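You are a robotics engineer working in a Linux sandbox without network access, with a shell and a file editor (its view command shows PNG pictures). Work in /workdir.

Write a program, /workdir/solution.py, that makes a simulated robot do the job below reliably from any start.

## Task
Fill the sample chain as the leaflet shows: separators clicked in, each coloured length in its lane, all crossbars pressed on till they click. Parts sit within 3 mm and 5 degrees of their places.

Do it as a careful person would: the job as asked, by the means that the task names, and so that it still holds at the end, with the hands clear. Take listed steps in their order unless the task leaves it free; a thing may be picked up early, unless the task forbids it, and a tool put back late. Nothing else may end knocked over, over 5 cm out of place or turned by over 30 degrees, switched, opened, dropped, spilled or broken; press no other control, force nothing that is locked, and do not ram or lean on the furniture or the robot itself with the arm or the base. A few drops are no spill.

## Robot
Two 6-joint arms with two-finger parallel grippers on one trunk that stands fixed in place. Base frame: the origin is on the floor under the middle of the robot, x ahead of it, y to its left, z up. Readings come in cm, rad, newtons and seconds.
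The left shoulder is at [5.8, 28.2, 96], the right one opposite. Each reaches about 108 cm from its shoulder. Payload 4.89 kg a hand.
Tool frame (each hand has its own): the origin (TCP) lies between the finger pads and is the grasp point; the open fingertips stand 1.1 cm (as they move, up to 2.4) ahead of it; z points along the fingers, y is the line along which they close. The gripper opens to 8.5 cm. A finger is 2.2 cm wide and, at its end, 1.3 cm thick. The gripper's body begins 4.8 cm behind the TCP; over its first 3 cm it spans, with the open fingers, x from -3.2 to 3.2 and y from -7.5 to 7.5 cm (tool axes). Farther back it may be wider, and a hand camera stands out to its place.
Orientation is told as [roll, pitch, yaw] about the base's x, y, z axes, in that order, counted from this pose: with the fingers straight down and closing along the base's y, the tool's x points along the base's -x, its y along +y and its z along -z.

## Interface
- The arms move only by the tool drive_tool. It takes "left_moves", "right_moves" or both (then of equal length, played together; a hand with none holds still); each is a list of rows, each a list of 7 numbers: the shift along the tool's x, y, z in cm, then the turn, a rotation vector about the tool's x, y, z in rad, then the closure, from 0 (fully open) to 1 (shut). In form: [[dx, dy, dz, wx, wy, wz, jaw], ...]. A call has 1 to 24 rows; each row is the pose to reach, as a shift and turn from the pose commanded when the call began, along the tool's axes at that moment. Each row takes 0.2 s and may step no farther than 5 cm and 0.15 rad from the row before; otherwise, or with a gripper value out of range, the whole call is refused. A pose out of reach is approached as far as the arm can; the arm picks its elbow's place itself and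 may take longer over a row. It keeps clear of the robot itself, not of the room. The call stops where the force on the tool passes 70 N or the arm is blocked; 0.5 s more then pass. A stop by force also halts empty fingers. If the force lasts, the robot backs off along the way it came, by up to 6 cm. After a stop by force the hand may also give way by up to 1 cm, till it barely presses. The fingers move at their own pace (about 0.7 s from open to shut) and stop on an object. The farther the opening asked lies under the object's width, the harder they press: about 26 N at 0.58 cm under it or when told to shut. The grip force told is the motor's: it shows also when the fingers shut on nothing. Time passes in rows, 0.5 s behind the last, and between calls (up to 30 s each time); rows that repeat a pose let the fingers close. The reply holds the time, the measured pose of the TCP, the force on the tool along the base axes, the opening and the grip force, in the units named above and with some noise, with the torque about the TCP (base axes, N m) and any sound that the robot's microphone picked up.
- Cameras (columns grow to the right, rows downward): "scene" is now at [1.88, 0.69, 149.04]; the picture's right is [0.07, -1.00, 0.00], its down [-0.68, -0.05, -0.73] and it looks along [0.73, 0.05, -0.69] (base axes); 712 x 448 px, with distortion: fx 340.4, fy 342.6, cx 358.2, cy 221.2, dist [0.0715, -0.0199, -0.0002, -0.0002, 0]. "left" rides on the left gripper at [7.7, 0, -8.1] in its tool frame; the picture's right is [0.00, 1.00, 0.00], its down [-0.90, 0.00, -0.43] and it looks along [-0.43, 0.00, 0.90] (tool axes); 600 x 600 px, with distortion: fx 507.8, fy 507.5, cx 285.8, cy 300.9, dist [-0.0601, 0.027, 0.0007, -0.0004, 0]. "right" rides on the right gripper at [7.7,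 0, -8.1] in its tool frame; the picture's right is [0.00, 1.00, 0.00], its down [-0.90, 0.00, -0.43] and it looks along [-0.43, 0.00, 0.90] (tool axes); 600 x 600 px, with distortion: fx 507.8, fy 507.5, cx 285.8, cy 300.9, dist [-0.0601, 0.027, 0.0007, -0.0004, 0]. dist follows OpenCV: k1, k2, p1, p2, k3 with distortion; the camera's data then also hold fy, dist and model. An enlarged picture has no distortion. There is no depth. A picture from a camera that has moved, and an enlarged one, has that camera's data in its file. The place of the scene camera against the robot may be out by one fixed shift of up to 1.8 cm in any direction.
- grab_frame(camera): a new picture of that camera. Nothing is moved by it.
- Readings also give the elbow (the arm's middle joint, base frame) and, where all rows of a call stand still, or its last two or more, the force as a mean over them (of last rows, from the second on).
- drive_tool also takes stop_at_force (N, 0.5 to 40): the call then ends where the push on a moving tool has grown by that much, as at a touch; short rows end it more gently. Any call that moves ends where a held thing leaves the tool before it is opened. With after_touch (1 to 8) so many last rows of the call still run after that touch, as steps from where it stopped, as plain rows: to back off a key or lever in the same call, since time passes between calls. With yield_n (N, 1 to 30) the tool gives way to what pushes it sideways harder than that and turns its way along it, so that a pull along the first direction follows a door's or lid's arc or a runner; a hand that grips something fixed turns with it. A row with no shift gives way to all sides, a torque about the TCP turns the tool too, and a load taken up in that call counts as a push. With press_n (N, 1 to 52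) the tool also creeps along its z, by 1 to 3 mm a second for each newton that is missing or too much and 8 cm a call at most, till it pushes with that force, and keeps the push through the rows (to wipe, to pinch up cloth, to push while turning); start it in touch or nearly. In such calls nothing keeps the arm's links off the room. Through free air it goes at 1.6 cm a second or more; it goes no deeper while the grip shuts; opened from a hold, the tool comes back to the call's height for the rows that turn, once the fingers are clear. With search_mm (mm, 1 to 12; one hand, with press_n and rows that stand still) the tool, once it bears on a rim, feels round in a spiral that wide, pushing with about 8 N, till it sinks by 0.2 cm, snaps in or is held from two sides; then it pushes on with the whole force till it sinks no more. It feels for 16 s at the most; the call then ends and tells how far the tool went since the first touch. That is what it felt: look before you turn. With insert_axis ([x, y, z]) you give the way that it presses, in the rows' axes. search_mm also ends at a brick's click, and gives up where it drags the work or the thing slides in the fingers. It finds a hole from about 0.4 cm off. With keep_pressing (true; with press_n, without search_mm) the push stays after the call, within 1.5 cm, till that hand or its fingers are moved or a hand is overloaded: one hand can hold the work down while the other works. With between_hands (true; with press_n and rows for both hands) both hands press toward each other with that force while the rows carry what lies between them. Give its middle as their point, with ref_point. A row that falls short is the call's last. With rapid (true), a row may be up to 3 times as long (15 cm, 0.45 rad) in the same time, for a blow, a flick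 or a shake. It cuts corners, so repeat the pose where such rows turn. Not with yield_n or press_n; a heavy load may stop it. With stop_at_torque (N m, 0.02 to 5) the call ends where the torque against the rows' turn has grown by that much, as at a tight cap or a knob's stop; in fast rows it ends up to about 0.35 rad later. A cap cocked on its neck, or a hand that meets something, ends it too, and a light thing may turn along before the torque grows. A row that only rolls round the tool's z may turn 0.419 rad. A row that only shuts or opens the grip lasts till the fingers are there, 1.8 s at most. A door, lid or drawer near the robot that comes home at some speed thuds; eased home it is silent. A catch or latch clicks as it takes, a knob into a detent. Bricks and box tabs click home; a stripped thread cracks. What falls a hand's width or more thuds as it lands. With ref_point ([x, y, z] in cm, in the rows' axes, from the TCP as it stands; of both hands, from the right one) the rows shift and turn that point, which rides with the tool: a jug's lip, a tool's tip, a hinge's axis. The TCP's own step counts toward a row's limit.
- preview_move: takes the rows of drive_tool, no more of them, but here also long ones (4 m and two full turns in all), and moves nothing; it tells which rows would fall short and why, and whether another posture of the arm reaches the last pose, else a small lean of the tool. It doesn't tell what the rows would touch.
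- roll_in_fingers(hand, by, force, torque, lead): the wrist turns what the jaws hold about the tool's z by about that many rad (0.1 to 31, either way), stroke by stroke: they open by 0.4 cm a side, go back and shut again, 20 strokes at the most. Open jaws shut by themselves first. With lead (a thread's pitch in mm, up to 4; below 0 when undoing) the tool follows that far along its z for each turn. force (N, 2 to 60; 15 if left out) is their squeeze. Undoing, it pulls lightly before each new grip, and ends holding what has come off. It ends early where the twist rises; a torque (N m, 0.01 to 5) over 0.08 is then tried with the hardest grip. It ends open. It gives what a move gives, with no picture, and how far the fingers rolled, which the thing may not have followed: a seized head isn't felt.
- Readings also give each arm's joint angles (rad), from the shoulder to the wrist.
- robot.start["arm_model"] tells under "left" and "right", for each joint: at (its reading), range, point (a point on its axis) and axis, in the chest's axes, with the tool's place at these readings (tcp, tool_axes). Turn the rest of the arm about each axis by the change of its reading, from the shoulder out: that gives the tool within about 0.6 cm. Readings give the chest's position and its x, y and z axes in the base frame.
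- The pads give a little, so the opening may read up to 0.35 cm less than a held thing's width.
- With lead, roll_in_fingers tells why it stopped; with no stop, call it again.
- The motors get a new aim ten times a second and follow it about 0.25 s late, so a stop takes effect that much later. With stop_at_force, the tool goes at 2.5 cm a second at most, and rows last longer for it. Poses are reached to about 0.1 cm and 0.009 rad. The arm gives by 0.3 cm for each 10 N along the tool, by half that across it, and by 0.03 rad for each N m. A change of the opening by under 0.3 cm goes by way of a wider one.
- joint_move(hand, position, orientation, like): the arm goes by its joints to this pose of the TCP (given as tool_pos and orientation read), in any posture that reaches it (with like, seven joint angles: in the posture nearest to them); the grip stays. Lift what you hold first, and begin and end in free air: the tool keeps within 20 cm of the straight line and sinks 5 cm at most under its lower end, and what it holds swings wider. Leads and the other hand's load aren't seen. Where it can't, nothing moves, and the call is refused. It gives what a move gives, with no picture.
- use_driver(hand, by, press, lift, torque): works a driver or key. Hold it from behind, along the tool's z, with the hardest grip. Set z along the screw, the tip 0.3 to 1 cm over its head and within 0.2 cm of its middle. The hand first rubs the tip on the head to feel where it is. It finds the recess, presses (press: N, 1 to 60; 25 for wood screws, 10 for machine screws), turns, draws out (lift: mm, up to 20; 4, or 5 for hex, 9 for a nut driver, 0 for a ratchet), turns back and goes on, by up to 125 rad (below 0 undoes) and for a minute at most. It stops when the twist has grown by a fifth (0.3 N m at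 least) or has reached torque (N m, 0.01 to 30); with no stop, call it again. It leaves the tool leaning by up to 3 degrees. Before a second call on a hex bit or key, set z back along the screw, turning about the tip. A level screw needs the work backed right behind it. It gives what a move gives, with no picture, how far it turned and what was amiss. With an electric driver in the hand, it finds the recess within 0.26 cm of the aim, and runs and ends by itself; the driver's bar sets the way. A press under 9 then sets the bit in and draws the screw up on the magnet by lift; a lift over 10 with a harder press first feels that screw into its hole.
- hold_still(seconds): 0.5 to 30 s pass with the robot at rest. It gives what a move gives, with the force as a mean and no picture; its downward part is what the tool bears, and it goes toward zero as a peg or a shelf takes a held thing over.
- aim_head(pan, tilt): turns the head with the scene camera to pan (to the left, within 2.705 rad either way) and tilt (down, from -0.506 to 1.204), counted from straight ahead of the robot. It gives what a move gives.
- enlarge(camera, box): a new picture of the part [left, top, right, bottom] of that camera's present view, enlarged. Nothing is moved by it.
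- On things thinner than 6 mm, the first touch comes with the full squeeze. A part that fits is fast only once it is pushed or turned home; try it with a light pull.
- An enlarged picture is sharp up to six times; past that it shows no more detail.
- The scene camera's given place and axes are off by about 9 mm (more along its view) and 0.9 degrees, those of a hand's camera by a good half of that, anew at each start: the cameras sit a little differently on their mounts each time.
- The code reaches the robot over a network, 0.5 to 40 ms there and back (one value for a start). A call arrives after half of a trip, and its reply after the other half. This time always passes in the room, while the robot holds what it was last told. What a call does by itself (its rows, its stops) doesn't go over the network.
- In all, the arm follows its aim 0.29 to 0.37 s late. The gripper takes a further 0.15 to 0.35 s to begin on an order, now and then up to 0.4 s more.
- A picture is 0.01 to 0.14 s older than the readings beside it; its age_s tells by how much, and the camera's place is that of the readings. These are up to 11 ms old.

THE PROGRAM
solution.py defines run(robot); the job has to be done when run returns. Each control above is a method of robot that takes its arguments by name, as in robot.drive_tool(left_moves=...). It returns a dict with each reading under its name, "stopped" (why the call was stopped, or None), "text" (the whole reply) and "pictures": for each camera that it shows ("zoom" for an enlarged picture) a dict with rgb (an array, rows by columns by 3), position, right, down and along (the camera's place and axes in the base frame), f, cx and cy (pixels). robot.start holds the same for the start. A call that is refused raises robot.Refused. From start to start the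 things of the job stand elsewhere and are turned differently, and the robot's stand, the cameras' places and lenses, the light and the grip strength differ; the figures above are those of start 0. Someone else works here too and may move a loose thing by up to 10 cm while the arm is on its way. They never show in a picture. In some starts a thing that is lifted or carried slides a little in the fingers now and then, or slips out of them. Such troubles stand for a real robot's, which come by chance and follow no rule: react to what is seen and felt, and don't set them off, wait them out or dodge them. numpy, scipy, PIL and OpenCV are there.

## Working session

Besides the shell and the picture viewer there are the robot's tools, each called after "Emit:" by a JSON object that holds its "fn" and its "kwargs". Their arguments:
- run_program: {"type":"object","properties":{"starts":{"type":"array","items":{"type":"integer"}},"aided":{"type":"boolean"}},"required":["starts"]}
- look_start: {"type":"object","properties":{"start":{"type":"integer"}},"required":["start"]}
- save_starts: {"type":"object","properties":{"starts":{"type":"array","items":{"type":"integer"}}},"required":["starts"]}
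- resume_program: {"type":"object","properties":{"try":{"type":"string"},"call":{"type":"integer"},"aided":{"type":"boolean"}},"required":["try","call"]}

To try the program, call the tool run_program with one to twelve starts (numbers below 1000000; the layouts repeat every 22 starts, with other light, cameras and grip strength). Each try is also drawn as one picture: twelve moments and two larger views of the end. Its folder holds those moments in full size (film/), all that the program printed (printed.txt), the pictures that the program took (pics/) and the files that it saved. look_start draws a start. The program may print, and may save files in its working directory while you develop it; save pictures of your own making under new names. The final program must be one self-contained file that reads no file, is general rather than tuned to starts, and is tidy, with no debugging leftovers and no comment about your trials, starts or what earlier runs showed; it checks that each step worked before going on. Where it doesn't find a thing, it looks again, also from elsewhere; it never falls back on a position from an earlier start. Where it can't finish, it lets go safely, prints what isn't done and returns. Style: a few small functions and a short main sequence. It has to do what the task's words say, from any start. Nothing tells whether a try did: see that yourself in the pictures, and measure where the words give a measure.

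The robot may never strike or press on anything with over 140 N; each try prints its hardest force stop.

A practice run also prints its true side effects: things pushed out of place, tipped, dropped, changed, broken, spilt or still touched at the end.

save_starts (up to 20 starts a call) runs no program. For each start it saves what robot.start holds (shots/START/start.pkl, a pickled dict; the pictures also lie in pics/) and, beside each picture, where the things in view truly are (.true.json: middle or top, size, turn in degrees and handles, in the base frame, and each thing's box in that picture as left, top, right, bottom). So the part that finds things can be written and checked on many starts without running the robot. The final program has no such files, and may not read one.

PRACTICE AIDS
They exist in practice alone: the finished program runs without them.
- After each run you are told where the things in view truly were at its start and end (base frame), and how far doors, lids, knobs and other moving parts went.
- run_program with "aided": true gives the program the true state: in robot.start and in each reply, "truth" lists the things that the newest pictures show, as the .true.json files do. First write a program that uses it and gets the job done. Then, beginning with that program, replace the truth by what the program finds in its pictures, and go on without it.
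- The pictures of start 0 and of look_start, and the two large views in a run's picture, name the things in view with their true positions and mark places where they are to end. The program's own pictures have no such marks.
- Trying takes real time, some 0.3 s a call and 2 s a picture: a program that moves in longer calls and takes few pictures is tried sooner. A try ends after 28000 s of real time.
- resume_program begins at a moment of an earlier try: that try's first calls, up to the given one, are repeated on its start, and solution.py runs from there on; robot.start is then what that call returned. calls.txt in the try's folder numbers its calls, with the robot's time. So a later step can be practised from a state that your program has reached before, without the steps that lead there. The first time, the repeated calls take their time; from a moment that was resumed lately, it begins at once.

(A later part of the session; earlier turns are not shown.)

```bash
cd /workdir && cut -c1-230 runs/017_start6/log.txt | head -150
```

```text
host vm 2 /workdir/runs/017_start6
#16 calibrated left (78.40 -9.99 74.03 | yaw -0 xz 0.00 yz 0.00 zz 1.00) [0.2  0.46 0.16 0.   0.   0.  ] [0.93 0.96 1.  ] 2.7s
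#30 calibrated right (78.51 -10.10 73.89 | yaw -0 xz 0.00 yz 0.00 zz 1.00) [-0.13  0.13  0.53 -0.    0.    0.  ] [1.   0.99 0.95] 3.2s
#35 find blue length x1
  candidate 0.98 (24.40 -1.80 2.00 | yaw 94 xz 0.00 yz 0.00 zz 1.00)
 #43 measure r blue length sup 1.00 (24.12 -1.48 1.97 | yaw 94 xz -0.00 yz 0.00 zz 1.00) moved 0.43 2.8s T:err [ 0.02 -0.05 -0.03] yaw -86.0 tilt 0
  candidate 0.17 (26.20 -20.40 2.00 | yaw 96 xz 0.00 yz 0.00 zz 1.00)
  candidate 0.17 (22.90 16.80 2.00 | yaw 94 xz 0.00 yz 0.00 zz 1.00)
#43 find grey length x1
  candidate 0.78 (20.80 -2.40 2.00 | yaw 94 xz 0.00 yz 0.00 zz 1.00)
 #51 measure r grey length sup 0.75 (20.49 -1.82 2.33 | yaw 94 xz 0.00 yz 0.00 zz 1.00) moved 0.74 2.7s T:err [-0.01 -0.18  0.23] yaw -86.0 tilt 0
  candidate 0.63 (-10.40 0.60 2.00 | yaw 91 xz 0.00 yz 0.00 zz 1.00)
  candidate 0.48 (1.90 -2.70 2.00 | yaw 88 xz 0.00 yz 0.00 zz 1.00)
#51 find orange length x1
  candidate 0.88 (17.20 -2.70 2.00 | yaw 94 xz 0.00 yz 0.00 zz 1.00)
 #59 measure r orange length sup 0.93 (16.91 -1.96 2.06 | yaw 94 xz -0.02 yz 0.00 zz 1.00) moved 0.80 2.9s T:err [ 0.01 -0.01 -0.14] yaw -86.0 tilt 0
  candidate 0.13 (15.70 15.90 2.00 | yaw 94 xz 0.00 yz 0.00 zz 1.00)
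  candidate 0.11 (19.00 -21.30 2.00 | yaw 96 xz 0.00 yz 0.00 zz 1.00)
#59 find green length x1
  candidate 0.99 (13.30 -2.70 2.00 | yaw 94 xz 0.00 yz 0.00 zz 1.00)
 #66 measure r green length sup 1.00 (13.32 -2.30 2.13 | yaw 94 xz 0.00 yz 0.00 zz 1.00) moved 0.42 2.6s T:err [ 0.03 -0.14  0.13] yaw -86.0 tilt 0
  candidate 0.17 (15.10 -21.30 2.00 | yaw 96 xz 0.00 yz 0.00 zz 1.00)
  candidate 0.16 (11.80 15.90 2.00 | yaw 94 xz 0.00 yz 0.00 zz 1.00)
#66 find stand x1
  candidate 0.57 (4.00 26.50 0.60 | yaw 20 xz 0.00 yz 0.00 zz 1.00)
 #74 measure l stand sup 0.79 (5.25 26.64 0.61 | yaw 18 xz -0.00 yz -0.00 zz 1.00) moved 1.25 0.4s T:err [-0.06  0.03  0.01] yaw -72.0 tilt 0
  #74 check_sockets fit separator sup 0.74 step [ 0.01  0.    0.   -0.   -0.    0.  ] T:err [-0.11  0.01  0.01] yaw -72.0 tilt 0
  #74 check_sockets fit separator sup 0.77 step [-0. -0.  0.  0.  0. -0.] T:err [-0.1   0.05  0.01] yaw -72.0 tilt 0
  #74 check_sockets fit separator sup 0.78 step [ 0.02  0.01  0.    0.   -0.   -0.  ] T:err [-0.11  0.07  0.01] yaw -72.0 tilt 0
  #74 check_sockets fit separator sup 0.79 step [ 0.01 -0.01  0.    0.    0.   -0.  ] T:err [-0.1  -0.    0.01] yaw -72.0 tilt 0
  #74 check_sockets fit separator sup 0.74 step [ 0. -0.  0.  0.  0. -0.] T:err [-0.13  0.01  0.01] yaw -72.0 tilt 0
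  #74 check_sockets fit separator sup 0.77 step [ 0. -0.  0.  0.  0. -0.] T:err [-0.11  0.05  0.  ] yaw -72.0 tilt 0
  candidate 0.00 (1.00 -10.00 0.60 | yaw 74 xz 0.00 yz 0.00 zz 1.00)
  candidate 0.00 (0.00 3.00 0.60 | yaw 106 xz 0.00 yz 0.00 zz 1.00)
#74 find rack x1
  candidate 0.44 (7.50 -32.00 0.40 | yaw 5 xz 0.00 yz 0.00 zz 1.00)
 #82 measure r rack sup 0.20 (8.27 -33.92 0.40 | yaw 1 xz -0.00 yz 0.00 zz 1.00) moved 2.07 1.0s T:none
  candidate 0.20 (16.50 -2.50 0.40 | yaw 101 xz 0.00 yz 0.00 zz 1.00)
 #89 measure r rack sup 0.74 (18.72 -1.88 0.40 | yaw 94 xz -0.00 yz 0.00 zz 1.00) moved 2.30 0.8s T:err [ 0.02 -0.03  0.05] yaw -86.0 tilt 0
  candidate 0.16 (8.00 -3.50 0.40 | yaw 94 xz 0.00 yz 0.00 zz 1.00)
#89 find tray x1
  candidate 0.74 (7.50 -33.00 0.40 | yaw 3 xz 0.00 yz 0.00 zz 1.00)
 #96 measure r tray sup 0.70 (7.18 -31.74 0.40 | yaw 1 xz -0.00 yz 0.00 zz 1.00) moved 1.30 0.6s T:err [-0.01 -0.07  0.  ] yaw -89.0 tilt 0
  candidate 0.19 (13.50 -26.50 0.40 | yaw 92 xz 0.00 yz 0.00 zz 1.00)
  candidate 0.15 (1.00 -27.00 0.40 | yaw 87 xz 0.00 yz 0.00 zz 1.00)
#96 find crossbar x5
  candidate 0.78 (25.00 -34.20 1.30 | yaw 115 xz 0.00 yz 0.00 zz 1.00)
 #103 measure r crossbar sup 0.84 (25.27 -33.53 0.74 | yaw 109 xz -0.00 yz -0.01 zz -1.00) moved 0.92 2.4s T:err [-0.02 -0.1   0.79] yaw 19.0 tilt 0
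  candidate 0.77 (-6.80 -21.60 1.30 | yaw 37 xz 0.00 yz 0.00 zz 1.00)
 #110 measure r crossbar sup 0.84 (-6.25 -20.45 1.81 | yaw 43 xz 0.11 yz -0.00 zz 0.99) moved 1.37 2.5s T:err [ 0.05 -0.09 -0.03] yaw 133.0 tilt 6
  candidate 0.56 (5.80 -29.40 1.30 | yaw 87 xz 0.00 yz 0.00 zz 1.00)
 #117 measure r crossbar sup 0.81 (5.00 -28.40 2.41 | yaw 89 xz -0.00 yz 0.00 zz 1.00) moved 1.69 1.9s T:err [ 0.02 -0.02  0.06] yaw 179.0 tilt 0
  candidate 0.55 (0.10 -37.50 1.30 | yaw 69 xz 0.00 yz 0.00 zz 1.00)
 #125 measure r crossbar sup 0.87 (-0.50 -35.89 2.35 | yaw 84 xz 0.22 yz 0.03 zz 0.97) moved 2.01 2.5s T:err [ 0.   -0.04  0.02] yaw 175.0 tilt 13
  candidate 0.53 (-6.80 3.60 1.30 | yaw 92 xz 0.00 yz 0.00 zz 1.00)
 #132 measure r crossbar sup 0.00 (-6.89 3.94 1.00 | yaw 90 xz -0.00 yz -0.00 zz -1.00) moved 0.46 1.7s T:err [-8.22 16.64  0.05] yaw 0.0 tilt 0
  candidate 0.48 (-0.50 -16.80 1.30 | yaw 37 xz 0.00 yz 0.00 zz 1.00)
 #139 measure r crossbar sup 0.78 (1.35 -12.77 2.32 | yaw 90 xz 0.00 yz -0.01 zz 1.00) moved 4.55 2.5s T:err [ 0.03 -0.07  0.07] yaw 0.0 tilt 0
  candidate 0.44 (-1.70 -8.10 1.30 | yaw 0 xz 0.00 yz 0.00 zz 1.00)
#139 t344 real 1127 cpu 89 ADVANCE separator [ 2.6 -5.6  4.3] seated 0
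 #139 PICK right crossbar cost 0.34 open 3.4 toolz [-0.07 -0.06 -1.  ] held [-1.52  0.    1.4 ] -> (-5.00 -22.00 1.30 | yaw 0 xz 0.00 yz 0.00 zz 1.00)
  #141 pick fit crossbar sup 0.88 step [ 0.03 -0.02 -0.    0.    0.    0.  ] T:err [ 0.08 -0.07 -0.03] yaw 133.0 tilt 6
 #148 put_down
   #151 t379 r {'stop_at_force': 1.5} at [ -6.27 -21.99   3.01] load [ -4.99 -21.99   1.32] F [-0.3 -0.9  0.1] w 2.02 None stopped in row 10 (right hand): the force on the tool changed by as much as was asked; the commanded pose n
#153 t383 real 1187 cpu 92 ADVANCE separator [ 2.6 -5.6  4.3] seated 0
 #160 measure r crossbar sup 0.69 (1.34 -12.80 2.30 | yaw 90 xz 0.00 yz 0.00 zz 1.00) moved 0.03 2.2s T:err [ 0.02 -0.1   0.05] yaw 0.0 tilt 0
#160 t403 real 1219 cpu 96 ADVANCE separator [ 2.6 -5.6  4.3] seated 0
 #160 PICK right crossbar cost 1.52 open 3.4 toolz [ 0.   -0.2  -0.98] held [-3.39 -0.    2.39] -> (-3.00 36.00 1.30 | yaw 180 xz 0.00 yz 0.00 zz 1.00)
  #162 pick fit crossbar sup 0.79 step [-0.03 -0.02  0.   -0.    0.    0.  ] T:err [ 0.04 -0.13  0.05] yaw 0.0 tilt 0
 #169 put_down
   #172 t437 r {'stop_at_force': 1.5} at [-6.97 35.98  3.38] load [-3.08 35.98  1.25] F [0.2 0.3 0.6] w 2.0 None stopped in row 13 (right hand): the force on the tool changed by as much as was asked; the commanded pose now 
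#174 t441 real 1273 cpu 98 ADVANCE separator [ 2.6 -5.6  4.3] seated 0
 #174 PICK right separator cost 0.24 open 3.4 toolz [ 0.19  0.06 -0.98] held [-0.08  0.    1.01] -> (2.60 -5.60 4.30 | yaw 0 xz 0.00 yz 0.00 zz 1.00)
  #176 pick fit separator sup 0.75 step [ 0.03  0.04  0.   -0.   -0.    0.  ] T:err [ 0.   -0.05  0.01] yaw -72.0 tilt 0
 #184 forced drop u 0.18 at [ 1.96 17.56  9.65]
Trying again: forced drop.
 #185 let_go
#194 find stand x1
  candidate 0.82 (5.50 26.50 0.60 | yaw 16 xz 0.00 yz 0.00 zz 1.00)
 #201 measure l stand sup 0.72 (5.26 26.66 0.60 | yaw 18 xz -0.00 yz -0.00 zz 1.00) moved 0.29 0.4s T:err [-0.05  0.05  0.  ] yaw -72.0 tilt 0
  #201 check_sockets fit separator sup 0.00 step [ 0.01 -0.07 -0.    0.   -0.   -0.  ] T:err [-4.37 -1.35  0.  ] yaw -72.0 tilt 0
  #201 check_sockets fit separator sup 0.80 step [-0. -0.  0.  0.  0. -0.] T:err [-0.09  0.07  0.  ] yaw -72.0 tilt 0
  #201 check_sockets fit separator sup 0.74 step [ 0.    0.01  0.    0.    0.   -0.  ] T:err [-0.11  0.09  0.  ] yaw -72.0 tilt 0
  #201 check_sockets fit separator sup 0.79 step [ 0. -0.  0.  0.  0. -0.] T:err [-0.09  0.02  0.  ] yaw -72.0 tilt 0
  #201 check_sockets fit separator sup 0.75 step [-0.   -0.01  0.    0.    0.   -0.  ] T:err [-0.12  0.03  0.  ] yaw -72.0 tilt 0
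  #201 check_sockets fit separator sup 0.77 step [-0.   -0.01  0.    0.    0.    0.  ] T:err [-0.1   0.07  0.  ] yaw -72.0 tilt 0
  candidate 0.00 (25.50 -44.00 0.60 | yaw 119 xz 0.00 yz 0.00 zz 1.00)
  candidate 0.00 (-9.00 -44.50 0.60 | yaw 4 xz 0.00 yz 0.00 zz 1.00)
 #203 LOST at [ 2.14 17.5   2.6 ] -73.0 0 from [ 1.66 17.49 10.67]
 #210 measure l separator sup 0.76 (2.01 17.53 4.20 | yaw 16 xz 0.00 yz 0.00 zz 1.00) moved 0.13 0.1s T:err [-0.13  0.03  0.  ] yaw -73.0 tilt 0
   seeds ['0.76', '0.76', '0.23', '0.23']
   best 0.76 (2.01 17.53 4.20 | yaw 16 xz 0.00 yz 0.00 zz 1.00)  T:err [-0.13  0.03  0.  ] yaw -73.0 tilt 0
#210 t546 real 1650 cpu 131 ADVANCE separator [ 2.6 -5.6  4.3] seated 0
 #210 PICK right separator cost 0.24 open 3.4 toolz [ 0.19  0.05 -0.98] held [-0.08  0.    1.01] -> (2.60 -5.60 4.30 | yaw 0 xz 0.00 yz 0.00 zz 1.00)
  #214 pick fit separator sup 0.71 step [-0.2  0.  -0.   0.  -0.  -0. ] T:err [-0.22 -0.13  0.  ] yaw -73.0 tilt 0
   #227 t587 r {'press_n': 14, 'search_mm': 4} at [ 2.06 -5.5   5.2 ] load [ 2.38 -5.51  4.26] F [-1.6  0.2  1.9] w 1.99 snap stopped in row 4 (right hand): it sank and bears again, or is held from two sides; the commanded pose is
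#229 t608 real 1758 cpu 133 ADVANCE separator [ 0.  -5.6  4.3] seated 1
 #229 PICK left separator cost 0.42 open 3.4 toolz [ 0.19  0.06 -0.98] held [-0.08  0.    1.01] -> (0.00 -5.60 4.30 | yaw 0 xz 0.00 yz 0.00 zz 1.00)
  #232 pick fit separator sup 0.66 step [-0.16  0.02 -0.   -0.   -0.    0.  ] T:err [-0.26  0.05  0.  ] yaw -72.0 tilt 0
 #240 forced drop u 0.53 at [ 4.06 11.33  9.69]
Trying again: forced drop.
 #241 let_go
 #248 LOST at [ 2.46 11.2   1.9 ] -84.0 94 from [ 3.71 11.3  10.64]
 #255 measure l separator sup 0.56 (3.94 11.50 1.80 | yaw -173 xz -1.00 yz -0.00 zz -0.06) moved 0.17 0.4s T:err [-0.1   0.1  -0.01] yaw -84.0 tilt 94
   seeds ['0.56', '0.74', '0.51', '0.50']
   best 0.74 (0.84 11.13 1.80 | yaw 6 xz -1.00 yz 0.00 zz -0.06)  T:err [-0.04  0.11 -0.01] yaw -84.0 tilt 94
#255 t696 real 2203 cpu 183 ADVANCE separator [ 0.  -5.6  4.3] seated 1
 #255 PICK right separator cost 5.12 open 3.4 toolz [ 0.75  0.08 -0.65] held [1.2  0.   1.44] -> (11.00 -22.00 3.20 | yaw 90 xz 0.00 yz 0.00 zz 1.00)
  #260 pick fit separator sup 0.93 step [-0.01  0.01  0.12 -0.    0.   -0.  ] T:err [-0.06 -0.03 -0.01] yaw -84.0 tilt 94
Trying again: the fingers missed the separator.
 #266 let_go
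 #275 LOST at [ 2.46 11.2   1.9 ] -84.0 94 from [ 0.33 11.17  3.57]
 #282 measure l separator sup 0.51 (3.94 11.45 1.79 | yaw -173 xz -1.00 yz -0.00 zz -0.06) moved 0.14 0.3s T:err [-0.11  0.05 -0.01] yaw -84.0 tilt 94
   seeds ['0.51', '0.84', '0.51', '0.56']
   best 0.84 (0.82 11.07 1.80 | yaw 7 xz -1.00 yz 0.00 zz -0.06)  T:err [-0.06  0.06 -0.01] yaw -84.0 tilt 94
#282 t759 real 2274 cpu 187 ADVANCE separator [ 0.  -5.6  4.3] seated 1
 #282 PICK left separator cost 5.15 open 3.4 toolz [ 0.75  0.09 -0.65] held [1.2  0.   1.44] -> (-5.00 22.00 3.20 | yaw -90 xz 0.00 yz 0.00 zz 1.00)
  #284 pick fit separator sup 0.98 step [ 0.   -0.   -0.07 -0.    0.   -0.  ] T:err [ 0.01  0.07 -0.01] yaw -84.0 tilt 94
Trying again: the fingers missed the separator.
 #290 let_go
 #297 LOST at [ 2.46 11.2   1.9 ] -84.0 94 from [ 0.49 11.07  3.68]
 #304 measure l separator sup 0.56 (3.94 11.49 1.80 | yaw -173 xz -1.00 yz -0.00 zz -0.06) moved 0.17 0.5s T:err [-0.11  0.09 -0.01] yaw -84.0 tilt 94
   seeds ['0.56', '0.73', '0.56', '0.50']
   best 0.73 (0.82 11.12 1.80 | yaw 6 xz -1.00 yz 0.00 zz -0.06)  T:err [-0.06  0.1  -0.01] yaw -84.0 tilt 94
#304 t807 real 2333 cpu 193 ADVANCE separator [ 0.  -5.6  4.3] seated 1
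 #304 PICK right separator cost 6.27 open 3.4 toolz [ 0.61  0.07 -0.79] held [1.92 0.   1.6 ] -> (11.00 -22.00 3.20 | yaw 90 xz 0.00 yz 0.00 zz 1.00)
  #309 pick fit separator sup 0.95 step [-0.    0.01  0.03 -0.   -0.   -0.  ] T:err [ 0.02 -0.02 -0.01] yaw -84.0 tilt 94
 #316 put_down
   #320 t851 r {'stop_at_force': 1.5} at [ 11.04 -24.39   2.61] load [ 11.04 -22.     3.29] F [-0.2 -0.5  0.5] w 1.99 None stopped in row 9 (right hand): the force on the tool changed by as much as was asked; the commanded pose no
#322 t855 real 2386 cpu 194 ADVANCE separator [ 0.  -5.6  4.3] seated 1
 #329 measure r separator sup 0.77 (11.08 -22.04 3.29 | yaw 90 xz -0.00 yz -0.00 zz 1.00) moved 0.06 0.1s T:err [ 0.03 -0.08  0.09] yaw -180.0 tilt 0
#329 t873 real 2410 cpu 197 ADVANCE separator [ 0.  -5.6  4.3] seated 1
 #329 PICK right separator cost 0.08 open 3.4 toolz [ 0. -0. -1.] held [ 0.  -0.   0.8] -> (0.00 -5.60 4.30 | yaw 180 xz 0.00 yz 0.00 zz 1.00)
  #331 pick fit separator sup 0.49 step [ 0.07 -0.03  0.   -0.   -0.    0.  ] T:err [ 0.06 -0.01  0.09] yaw -180.0 tilt 0
   #344 t908 r {'press_n': 14, 'search_mm': 4} at [-0.05 -5.51  5.16] load [ 0.01 -5.51  4.36] F [-0.3  1.   1.2] w 1.99 snap stopped in row 4 (right hand): it sank and bears again, or is held from two sides; the commanded pose is
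#346 t912 real 2456 cpu 200 ADVANCE separator [-2.6 -5.6  4.3] seated 2
 #346 PICK left separator cost 0.26 open 3.4 toolz [ 0.19  0.06 -0.98] held [-0.08  0.    1.01] -> (-2.60 -5.60 4.30 | yaw 0 xz 0.00 yz 0.00 zz 1.00)
  #349 pick fit separator sup 0.67 step [ 0.06  0.01  0.   -0.    0.   -0.  ] T:err [-0.04  0.06  0.  ] yaw -72.0 tilt 0
 #355 forced drop u 0.26 at [ 2.6  20.36  9.75]
Trying again: forced drop.
 #356 let_go
#362 find stand x1
  candidate 0.90 (5.00 26.50 0.60 | yaw 16 xz 0.00 yz 0.00 zz 1.00)
 #369 measure l stand sup 0.74 (5.25 26.72 0.60 | yaw 18 xz -0.00 yz -0.00 zz 1.00) moved 0.33 0.6s T:err [-0.06  0.11  0.  ] yaw -72.0 tilt 0
  #369 check_sockets fit separator sup 0.00 step [ 0.03 -0.01  0.   -0.   -0.    0.  ] T:err [-4.38 -1.33  0.01] yaw -72.0 tilt 0
  #369 check_sockets fit separator sup 0.74 step [-0.01 -0.03 -0.    0.    0.   -0.  ] T:err [-0.09  0.1   0.  ] yaw -72.0 tilt 0
  #369 check_sockets fit separator sup 0.74 step [ 0.01 -0.04 -0.   -0.   -0.    0.  ] T:err [-0.1  0.   0. ] yaw -72.0 tilt 0
  #369 check_sockets fit separator sup 0.00 step [-0.01 -0.05 -0.   -0.    0.    0.  ] T:err [4.2  1.44 0.  ] yaw -72.0 tilt 0
  #369 check_sockets fit separator sup 0.75 step [-0.01 -0.01 -0.    0.    0.   -0.  ] T:err [-0.14  0.07  0.  ] yaw -72.0 tilt 0
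  #369 check_sockets fit separator sup 0.00 step [-0.01 -0.09 -0.   -0.   -0.    0.  ] T:err [-1.81  5.34  0.  ] yaw -72.0 tilt 0
```

```bash
cd /workdir && for s in 19 18 13 8; do echo == $s; wc -l runs/017_start$s/log.txt; grep -v "^   #" runs/017_start$s/log.txt | cut -c1-200 | grep -E "ADVANCE|LOST|best|Trying|PICK|DRAG|END|put_" | head -70; done
```

```text
== 19
185 runs/017_start19/log.txt
#132 t335 real 1120 cpu 87 ADVANCE separator [ 2.6 -5.6  4.3] seated 0
 #132 PICK left crossbar cost 0.41 open 3.4 toolz [ 0.02 -0.19 -0.98] held [0.54 0.   1.6 ] -> (15.00 26.00 1.30 | yaw 180 xz 0.00 yz 0.00 zz 1.00)
 #143 put_down
#148 t383 real 1188 cpu 89 ADVANCE separator [ 2.6 -5.6  4.3] seated 0
 #148 PICK left separator cost 0.01 open 3.4 toolz [-0. -0. -1.] held [-0.   0.   0.8] -> (2.60 -5.60 4.30 | yaw 0 xz 0.00 yz 0.00 zz 1.00)
Trying again: forced drop.
 #166 LOST at [ 2.6  -3.44  2.7 ] -86.0 4 from [ 2.38 -3.26 10.62]
   best 0.71 (2.62 -3.49 4.30 | yaw 4 xz -0.07 yz 0.00 zz 1.00)  T:err [-0.08 -0.06  0.  ] yaw -86.0 tilt 4
#173 t438 real 1274 cpu 94 ADVANCE separator [ 2.6 -5.6  4.3] seated 0
 #173 PICK right separator cost 0.02 open 3.4 toolz [-0.07 -0.   -1.  ] held [-0.   0.   0.8] -> (2.60 -5.60 4.30 | yaw 0 xz 0.00 yz 0.00 zz 1.00)
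#192 t569 real 1584 cpu 114 ADVANCE separator [ 0.  -5.6  4.3] seated 1
 #192 PICK left separator cost 0.01 open 3.4 toolz [-0. -0. -1.] held [-0.   0.   0.8] -> (0.00 -5.60 4.30 | yaw 0 xz 0.00 yz 0.00 zz 1.00)
Trying again: forced drop.
 #220 LOST at [-2.02 29.57  2.2 ] -63.0 0 from [-2.12 29.5  10.39]
   best 0.79 (-2.07 29.49 3.80 | yaw 26 xz -0.00 yz 0.00 zz 1.00)  T:err [-0.05 -0.08  0.  ] yaw -63.0 tilt 0
#228 t651 real 1693 cpu 121 ADVANCE separator [ 0.  -5.6  4.3] seated 1
 #228 PICK left separator cost 0.01 open 3.4 toolz [-0. -0. -1.] held [-0.   0.   0.8] -> (0.00 -5.60 4.30 | yaw 0 xz 0.00 yz 0.00 zz 1.00)
#245 t783 real 2151 cpu 152 ADVANCE separator [-2.6 -5.6  4.3] seated 2
 #245 PICK left separator cost 0.01 open 3.4 toolz [-0.  0. -1.] held [-0.   0.   0.8] -> (-2.60 -5.60 4.30 | yaw 0 xz 0.00 yz 0.00 zz 1.00)
Trying again: forced drop.
 #272 LOST at [-8.13 27.29  0.6 ] 9.0 94 from [-6.1  30.5  10.48]
   best 0.70 (-7.95 25.61 0.20 | yaw 99 xz -1.00 yz -0.00 zz -0.06)  T:err [-0.06 -0.09 -0.31] yaw 9.0 tilt 94
#279 t856 real 2247 cpu 160 ADVANCE separator [-2.6 -5.6  4.3] seated 2
 #279 PICK left separator cost 0.01 open 3.4 toolz [-0. -0. -1.] held [-0.   0.   0.8] -> (-2.60 -5.60 4.30 | yaw 0 xz 0.00 yz 0.00 zz 1.00)
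Trying again: the separator slipped out.
 #299 LOST at [-2.1  -5.15  1.9 ] -87.0 94 from [-2.66 -5.47  6.44]
   best 0.74 (-0.55 -4.99 1.80 | yaw -177 xz -1.00 yz -0.00 zz -0.06)  T:err [-0.13 -0.05 -0.01] yaw -87.0 tilt 94
#309 t933 real 2336 cpu 166 ADVANCE separator [-2.6 -5.6  4.3] seated 2
 #309 PICK right separator cost 2.11 open 3.4 toolz [-0.06 -0.   -1.  ] held [-1.75  0.    2.2 ] -> (-5.00 -30.00 0.35 | yaw 180 xz -1.00 yz 0.00 zz -0.00)
 #320 put_down
#325 t979 real 2387 cpu 169 ADVANCE separator [-2.6 -5.6  4.3] seated 2
 #325 PICK left separator cost 0.01 open 3.4 toolz [-0. -0. -1.] held [-0.   0.   0.8] -> (-2.60 -5.60 4.30 | yaw 0 xz 0.00 yz 0.00 zz 1.00)
#343 t1020 real 2434 cpu 172 ADVANCE separator [2.6 5.6 4.3] seated 3
 #343 PICK left separator cost 0.01 open 3.4 toolz [-0. -0. -1.] held [-0.   0.   0.8] -> (2.60 5.60 4.30 | yaw 0 xz 0.00 yz 0.00 zz 1.00)
Trying again: forced drop.
 #361 LOST at [2.31 3.46 2.1 ] -151.0 92 from [ 2.43  5.84 10.54]
   best 0.52 (0.47 3.41 1.19 | yaw 26 xz -0.96 yz -0.00 zz -0.30)  T:err [-0.47  0.62 -0.44] yaw -151.0 tilt 92
#368 t1071 real 2495 cpu 177 ADVANCE separator [2.6 5.6 4.3] seated 3
 #368 PICK right separator cost 2.27 open 3.4 toolz [ 0.09  0.04 -1.  ] held [1.82 0.   2.79] -> (3.00 -38.00 0.35 | yaw -0 xz -1.00 yz 0.00 zz -0.00)
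Trying again: the fingers missed the separator.
 #387 LOST at [2.01 3.66 2.1 ] -158.0 92 from [2.17 3.67 4.28]
   best 0.50 (0.24 3.30 1.27 | yaw 45 xz -0.96 yz -0.09 zz -0.25)  T:err [-0.37  0.29 -0.43] yaw -158.0 tilt 92
#395 t1138 real 2567 cpu 181 ADVANCE separator [2.6 5.6 4.3] seated 3
 #395 PICK left separator cost 3.15 open 3.4 toolz [-0.17  0.01 -0.99] held [1.2  0.   3.27] -> (3.00 22.00 0.35 | yaw -0 xz -1.00 yz 0.00 zz -0.00)
Trying again: the fingers missed the separator.
 #411 LOST at [1.91 3.46 2.1 ] -154.0 92 from [1.76 3.52 4.42]
   best 0.53 (0.31 3.15 1.27 | yaw 52 xz -0.96 yz -0.09 zz -0.25)  T:err [-0.28  0.5  -0.43] yaw -154.0 tilt 92
#418 t1189 real 2628 cpu 186 ADVANCE separator [2.6 5.6 4.3] seated 3
 #418 PICK left separator cost 5.13 open 2.9 toolz [-0.17 -0.01 -0.99] held [1.3 0.  3.2] -> (3.00 22.00 0.35 | yaw -0 xz -1.00 yz 0.00 zz -0.00)
Trying again: the fingers missed the separator.
 #434 LOST at [1.31 3.57 2.1 ] -151.0 92 from [1.87 3.59 4.25]
   best 0.47 (-0.42 3.72 1.42 | yaw 80 xz -0.96 yz -0.26 zz -0.13)  T:err [-0.21  0.59 -0.47] yaw -151.0 tilt 92
#441 t1240 real 2691 cpu 191 ADVANCE separator [2.6 5.6 4.3] seated 3
 #441 DRAG right at [0.76 4.   4.17] by [-2.77 -1.6   0.  ]
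Trying again: something is in the hand's way.
 #454 LOST at [1.41 3.47 2.1 ] -150.0 92 from [0.73 4.05 5.65]
== 18
106 runs/017_start18/log.txt
#132 t323 real 1101 cpu 90 ADVANCE separator [ 2.6 -5.6  4.3] seated 0
 #132 PICK right crossbar cost 0.22 open 3.4 toolz [-0.07 -0.06 -1.  ] held [-0.05  0.    1.7 ] -> (3.00 -22.00 1.30 | yaw 0 xz 0.00 yz 0.00 zz 1.00)
 #141 put_down
#146 t362 real 1157 cpu 93 ADVANCE separator [ 2.6 -5.6  4.3] seated 0
 #146 PICK left separator cost 0.01 open 3.4 toolz [-0.  0. -1.] held [ 0.  -0.   0.8] -> (2.60 -5.60 4.30 | yaw 180 xz 0.00 yz 0.00 zz 1.00)
Trying again: forced drop.
 #165 LOST at [ 2.61 -3.88  2.5 ] -87.0 66 from [ 2.55 -3.87 10.37]
   best 0.48 (4.58 -3.25 2.91 | yaw -9 xz -0.93 yz -0.09 zz 0.36)  T:err [ 0.49  0.46 -0.17] yaw -87.0 tilt 66
#172 t424 real 1254 cpu 100 ADVANCE separator [ 2.6 -5.6  4.3] seated 0
 #172 PICK right separator cost 5.28 open 3.4 toolz [-0.22 -0.11 -0.97] held [1.81 0.   1.49] -> (-3.00 -26.00 3.20 | yaw 90 xz 0.00 yz 0.00 zz 1.00)
Trying again: the separator has been moved.
 #185 LOST at [ 2.61 -3.88  2.5 ] -87.0 66 from [ 3.27 -2.65  9.95]
   best 0.35 (4.68 -3.18 1.19 | yaw -170 xz -0.96 yz 0.00 zz -0.30)  T:err [ 0.56  0.43 -0.84] yaw -87.0 tilt 66
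#192 t482 real 1586 cpu 138 ADVANCE separator [ 2.6 -5.6  4.3] seated 0
 #192 DRAG left at [ 3.56 -3.38  4.14] by [-3.2  0.   0. ]
Trying again: something is in the hand's way.
 #201 LOST at [ 2.61 -3.78  2.4 ] -88.0 69 from [ 3.64 -3.42  5.99]
   best 0.48 (4.59 -3.22 2.84 | yaw -12 xz -0.93 yz -0.11 zz 0.34)  T:err [ 0.49  0.4  -0.1 ] yaw -88.0 tilt 69
#208 t548 real 1657 cpu 144 ADVANCE separator [ 2.6 -5.6  4.3] seated 0
 #208 PICK right separator cost 5.44 open 3.4 toolz [-0.24 -0.12 -0.96] held [1.81 0.   1.49] -> (-3.00 -26.00 3.20 | yaw 90 xz 0.00 yz 0.00 zz 1.00)
Trying again: the separator has been moved.
 #221 LOST at [ 2.61 -3.78  2.4 ] -88.0 69 from [ 2.97 -2.5   9.75]
   best 0.33 (4.74 -2.88 1.27 | yaw 138 xz -0.99 yz 0.09 zz -0.06)  T:err [ 0.59  0.5  -1.03] yaw -88.0 tilt 69
#228 t603 real 1726 cpu 148 ADVANCE separator [ 2.6 -5.6  4.3] seated 0
 #228 DRAG left at [ 3.55 -3.    4.17] by [-1.39 -0.8   0.  ]
Trying again: something is in the hand's way.
 #237 LOST at [ 1.51 -3.29  1.6 ] -1.0 78 from [ 3.65 -2.81  5.67]
== 13
123 runs/017_start13/log.txt
#168 t406 real 1187 cpu 88 ADVANCE separator [ 2.6 -5.6  4.3] seated 0
 #168 PICK left separator cost 0.01 open 3.4 toolz [-0.  0. -1.] held [ 0.  -0.   0.8] -> (2.60 -5.60 4.30 | yaw 180 xz 0.00 yz 0.00 zz 1.00)
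Trying again: forced drop.
#192 t457 real 1269 cpu 94 ADVANCE separator [ 2.6 -5.6  4.3] seated 0
 #192 PICK left separator cost 0.01 open 3.4 toolz [ 0.  0. -1.] held [ 0.  -0.   0.8] -> (2.60 -5.60 4.30 | yaw 180 xz 0.00 yz 0.00 zz 1.00)
#209 t498 real 1336 cpu 98 ADVANCE separator [ 0.  -5.6  4.3] seated 1
 #209 PICK left separator cost 0.01 open 3.4 toolz [ 0.  0. -1.] held [ 0.  -0.   0.8] -> (0.00 -5.60 4.30 | yaw 180 xz 0.00 yz 0.00 zz 1.00)
Trying again: forced drop.
 #236 LOST at [-0.97 24.59  1.6 ] -97.0 0 from [-0.9  24.57 10.47]
   best 0.78 (-0.86 24.63 3.20 | yaw 172 xz -0.00 yz 0.00 zz 1.00)  T:err [0.11 0.04 0.  ] yaw -97.0 tilt 0
#243 t632 real 1698 cpu 126 ADVANCE separator [ 0.  -5.6  4.3] seated 1
 #243 PICK left separator cost 0.01 open 3.4 toolz [ 0. -0. -1.] held [ 0.  -0.   0.8] -> (0.00 -5.60 4.30 | yaw 180 xz 0.00 yz 0.00 zz 1.00)
#259 t666 real 1745 cpu 128 ADVANCE separator [-2.6 -5.6  4.3] seated 2
 #259 PICK left separator cost 0.01 open 3.4 toolz [-0. -0. -1.] held [ 0.  -0.   0.8] -> (-2.60 -5.60 4.30 | yaw 180 xz 0.00 yz 0.00 zz 1.00)
Trying again: forced drop.
 #276 LOST at [-3.59  3.69  1.7 ] 168.0 108 from [-3.76  7.92 10.54]
== 8
92 runs/017_start8/log.txt
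#176 t429 real 1215 cpu 83 ADVANCE separator [ 2.6 -5.6  4.3] seated 0
 #176 PICK left separator cost 0.01 open 3.4 toolz [-0.  0. -1.] held [ 0.  -0.   0.8] -> (2.60 -5.60 4.30 | yaw 180 xz 0.00 yz 0.00 zz 1.00)
Trying again: forced drop.
 #196 LOST at [ 5.   22.09  0.3 ] -98.0 94 from [ 3.25 22.32 10.51]
   best 0.77 (6.53 21.95 0.20 | yaw 172 xz -1.00 yz 0.00 zz -0.06)  T:err [-0.05  0.08 -0.01] yaw -98.0 tilt 94
#203 t493 real 1312 cpu 91 ADVANCE separator [ 2.6 -5.6  4.3] seated 0
 #203 PICK left separator cost 0.01 open 3.4 toolz [-0.  0. -1.] held [ 0.  -0.   0.8] -> (2.60 -5.60 4.30 | yaw 180 xz 0.00 yz 0.00 zz 1.00)
#217 t530 real 1369 cpu 95 ADVANCE separator [ 0.  -5.6  4.3] seated 1
 #217 PICK left separator cost 0.01 open 3.4 toolz [-0.  0. -1.] held [ 0.  -0.   0.8] -> (0.00 -5.60 4.30 | yaw 180 xz 0.00 yz 0.00 zz 1.00)
```

```bash
cd /workdir && grep -h PROBE runs/017_start*/log.txt | sort -k2,4 ; for s in 13 14 15 19; do echo == $s; ls runs/011_start$s; grep -n -i -B3 -A1 "left the tool\|slip" runs/011_start$s/log.txt runs/011_start$s/printed.txt 2>/dev/null | cut -c1-220 | head -20; done; ls pics | head; ls tmp | head -50
```

```text
PROBE a w 2.0 tilt -0.00 stop 0 modelgap 0.09 floorgap 0.09 edge x 0.04 y-w/2 4.15 tip-z 3.88
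PROBE a w 2.0 tilt -0.00 stop 1 modelgap 0.29 floorgap 0.29 edge x -0.06 y-w/2 3.69 tip-z 3.72
PROBE a w 2.0 tilt -0.00 stop 1 modelgap 0.93 floorgap 0.93 edge x -0.03 y-w/2 3.50 tip-z 3.07
PROBE a w 2.0 tilt -0.00 stop 1 modelgap 0.97 floorgap 0.97 edge x -0.05 y-w/2 2.08 tip-z 3.03
PROBE a w 2.0 tilt -0.12 stop 1 modelgap 1.17 floorgap 1.30 edge x 0.00 y-w/2 3.05 tip-z 2.92
PROBE a w 2.0 tilt -0.12 stop 1 modelgap 1.20 floorgap 1.34 edge x -0.11 y-w/2 2.55 tip-z 2.82
PROBE a w 2.0 tilt -0.12 stop 1 modelgap 1.23 floorgap 1.23 edge x 0.03 y-w/2 3.42 tip-z 3.04
PROBE a w 3.4 tilt -0.00 stop 1 modelgap 0.59 floorgap 0.59 edge x -0.08 y-w/2 3.19 tip-z 3.41
PROBE a w 3.4 tilt -0.00 stop 1 modelgap 0.67 floorgap 0.67 edge x 0.02 y-w/2 2.20 tip-z 3.33
PROBE a w 3.4 tilt -0.00 stop 1 modelgap 0.71 floorgap 0.71 edge x -0.00 y-w/2 3.40 tip-z 3.29
PROBE a w 3.4 tilt -0.00 stop 1 modelgap 0.77 floorgap 0.77 edge x 0.11 y-w/2 3.33 tip-z 3.21
PROBE a w 3.4 tilt -0.00 stop 1 modelgap 0.78 floorgap 0.78 edge x -0.02 y-w/2 2.55 tip-z 3.21
PROBE a w 3.4 tilt -0.12 stop 1 modelgap 0.69 floorgap 0.83 edge x -0.00 y-w/2 2.35 tip-z 3.31
PROBE a w 3.4 tilt -0.12 stop 1 modelgap 0.96 floorgap 0.96 edge x -0.02 y-w/2 3.57 tip-z 3.32
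PROBE a w 3.4 tilt -0.25 stop 0 modelgap -0.18 floorgap 0.10 edge x 0.00 y-w/2 1.59 tip-z 4.10
PROBE a w 3.4 tilt -0.25 stop 1 modelgap 1.15 floorgap 2.21 edge x 0.04 y-w/2 1.53 tip-z 1.90
PROBE a w 3.4 tilt -0.25 stop 1 modelgap 1.20 floorgap 1.20 edge x -0.01 y-w/2 3.33 tip-z 3.40
PROBE a w 3.4 tilt -0.25 stop 1 modelgap 1.34 floorgap 1.34 edge x -0.01 y-w/2 3.33 tip-z 3.27
PROBE b w 2.0 tilt -0.31 stop 0 modelgap 0.09 floorgap 0.09 edge x 2.57 y-w/2 -0.94 tip-z 3.93
PROBE b w 2.0 tilt -0.41 stop 0 modelgap 0.13 floorgap 0.13 edge x 1.84 y-w/2 -0.90 tip-z 3.88
PROBE b w 2.0 tilt -0.53 stop 1 modelgap 0.40 floorgap 0.45 edge x -1.67 y-w/2 -1.00 tip-z 3.72
PROBE b w 3.4 tilt -0.25 stop 0 modelgap 0.10 floorgap 0.10 edge x -2.88 y-w/2 -1.59 tip-z 3.85
PROBE b w 3.4 tilt -0.37 stop 0 modelgap 0.14 floorgap 0.14 edge x 1.21 y-w/2 -1.68 tip-z 3.54
PROBE b w 3.4 tilt -0.43 stop 1 modelgap 0.12 floorgap 0.12 edge x 1.33 y-w/2 -1.69 tip-z 3.70
PROBE b w 3.4 tilt -0.55 stop 1 modelgap 0.47 floorgap 0.59 edge x -1.20 y-w/2 -1.62 tip-z 3.36
PROBE b w 3.4 tilt -0.56 stop 1 modelgap 0.36 floorgap 0.82 edge x -1.18 y-w/2 -1.69 tip-z 3.10
== 13
cal.pkl
calls.txt
film.png
log.txt
printed.txt
solution.py
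runs/011_start13/log.txt-6-   T blue  24.6 6.3 2.0 y-83 t0 | cable 19.2 5.8 1.0 y-83 t0 | cross -6.8 -33.8 0.6 y169 t0 | cross 20.5 -31.8 1.7 y169 t0 | cross 8.2 -31.1 1.7 y-8 t0 | cross -5.2 -22.9 0.9 y61 t177 | cross 2
runs/011_start13/log.txt-7-   T separ -1.1 28.6 2.3 y-98 t0 | separ -5.5 29.3 2.3 y-98 t0 | separ 4.2 33.5 2.3 y-98 t0 | separ -0.3 34.1 2.3 y-98 t0 | separ -4.7 34.8 2.3 y-98 t0 | separ -0.7 31.4 0.6 y-98 t0
runs/011_start13/log.txt-8-shut t 141.8 l [-4.789 34.75   4.691] z [-0.    -0.002 -1.   ] F [ 0.2 -0.6  0.4] T [-0.02 -0.01 -0.01] w 2.03 g 41.8  
runs/011_start13/log.txt:9:carried t 144.6 l [-0.755 10.433 11.871] z [-0.005  0.005 -1.   ] F [-0.9  1.4  0. ] T [-0.1  -0.04 -0.02] w 0.0 g 33.4  stopped in row 12 (left hand): the held thing left the tool;
runs/011_start13/log.txt-10-LOST
== 14
cal.pkl
calls.txt
film.png
log.txt
printed.txt
solution.py
runs/011_start14/log.txt-13-   rel [ 0.093 -0.128  0.01 ]
runs/011_start14/log.txt-14-   T separ 4.1 26.8 2.3 y-63 t0 | separ 8.1 28.8 2.3 y-63 t0 | separ 12.1 30.7 2.3 y-63 t0 | separ 5.7 33.8 2.3 y-63 t0 | separ 6.8 31.3 0.6 y-63 t0
runs/011_start14/log.txt-15-shut t 176.9 l [ 4.02  26.784  4.681] z [-0.009  0.001 -1.   ] F [-0.2 -0.5  0.3] T [-0.02  0.04 -0.01] w 1.99 g 42.7  
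runs/011_start14/log.txt:16:carried t 179.3 l [ 3.122 12.148 11.901] z [-0.     0.002 -1.   ] F [-0.4  0.6 -0.3] T [-0.07 -0.01  0.02] w 0.0 g 34.7  stopped in row 9 (left hand): the held thing left the tool; 
runs/011_start14/log.txt-17-LOST
--
runs/011_start14/log.txt-47-   T blue  22.8 1.8 2.0 y-96 t0 | cable 17.4 2.4 1.0 y-96 t0 | cross -4.2 -44.9 0.6 y115 t180 | cross 21.5 -38.3 0.9 y-133 t66 | cross 6.2 -32.6 1.7 y6 t0 | cross -2.2 -32.0 1.7 y-35 t15 | cro
runs/011_start14/log.txt-48-   T blue  22.8 1.8 2.0 y-96 t0 | green 12.1 3.0 2.0 y-96 t0 | grey  19.2 2.2 2.1 y-96 t0 | orang 15.7 2.6 2.2 y-96 t0
runs/011_start14/log.txt-49-shut t 273.1 l [12.11   2.977  3.931] z [-0.    -0.002 -1.   ] F [0.6 0.2 0.8] T [0.08 0.03 0.  ] w 1.17 g 42.8  
runs/011_start14/log.txt:50:carried t 275.1 l [ 4.136 -0.037  9.061] z [ 0.007  0.007 -1.   ] F [-0.5  0.1 -0.1] T [ 0.01 -0.04 -0.01] w 0.0 g 34.3  stopped in row 6 (left hand): the held thing left the tool; 
runs/011_start14/log.txt-51-   T green 12.1 2.9 2.0 y-96 t57
== 15
cal.pkl
calls.txt
film.png
log.txt
printed.txt
solution.py
runs/011_start15/log.txt-58-   T blue  23.2 2.1 2.0 y-88 t0 | green 4.3 0.2 2.2 y-90 t23 | grey  28.1 12.2 0.7 y-91 t0 | orang -3.7 0.1 2.4 y-90 t0
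runs/011_start15/log.txt-59-BLOCKED t 317.6 l [27.017 12.363  3.471] z [ 0.381 -0.011 -0.925] F [-0.6 -0.9 -0.4] T [ 0.   -0.02 -0.02] w 2.42 g 0.1  stopped in row 2 (left hand): the force on the tool changed 
runs/011_start15/log.txt-60-shut t 319.4 l [27.007 12.353  3.541] z [ 0.381 -0.011 -0.925] F [-0.8  0.4  1.6] T [ 0.03  0.01 -0.01] w 0.0 g 19.0  
runs/011_start15/log.txt:61:carried t 320.4 l [27.147 12.413  4.621] z [ 0.381 -0.008 -0.925] F [0.8 0.4 0.1] T [-0.06  0.01 -0.05] w 0.0 g 21.9  stopped in row 3 (left hand): the held thing left the tool; 
runs/011_start15/log.txt-62-   T grey  28.1 12.2 0.7 y-91 t0
== 19
cal.pkl
calls.txt
film.png
log.txt
printed.txt
solution.py
a.py
b.py
b0.txt
b1.txt
ba.pkl
ba_l.pkl
ba_r.pkl
c.py
e.py
ed.py
m0.png
m1.png
mm.py
mont.py
o0
o1
reach.py
tr.py
v.png
v0.png
v1.png
v2.png
```

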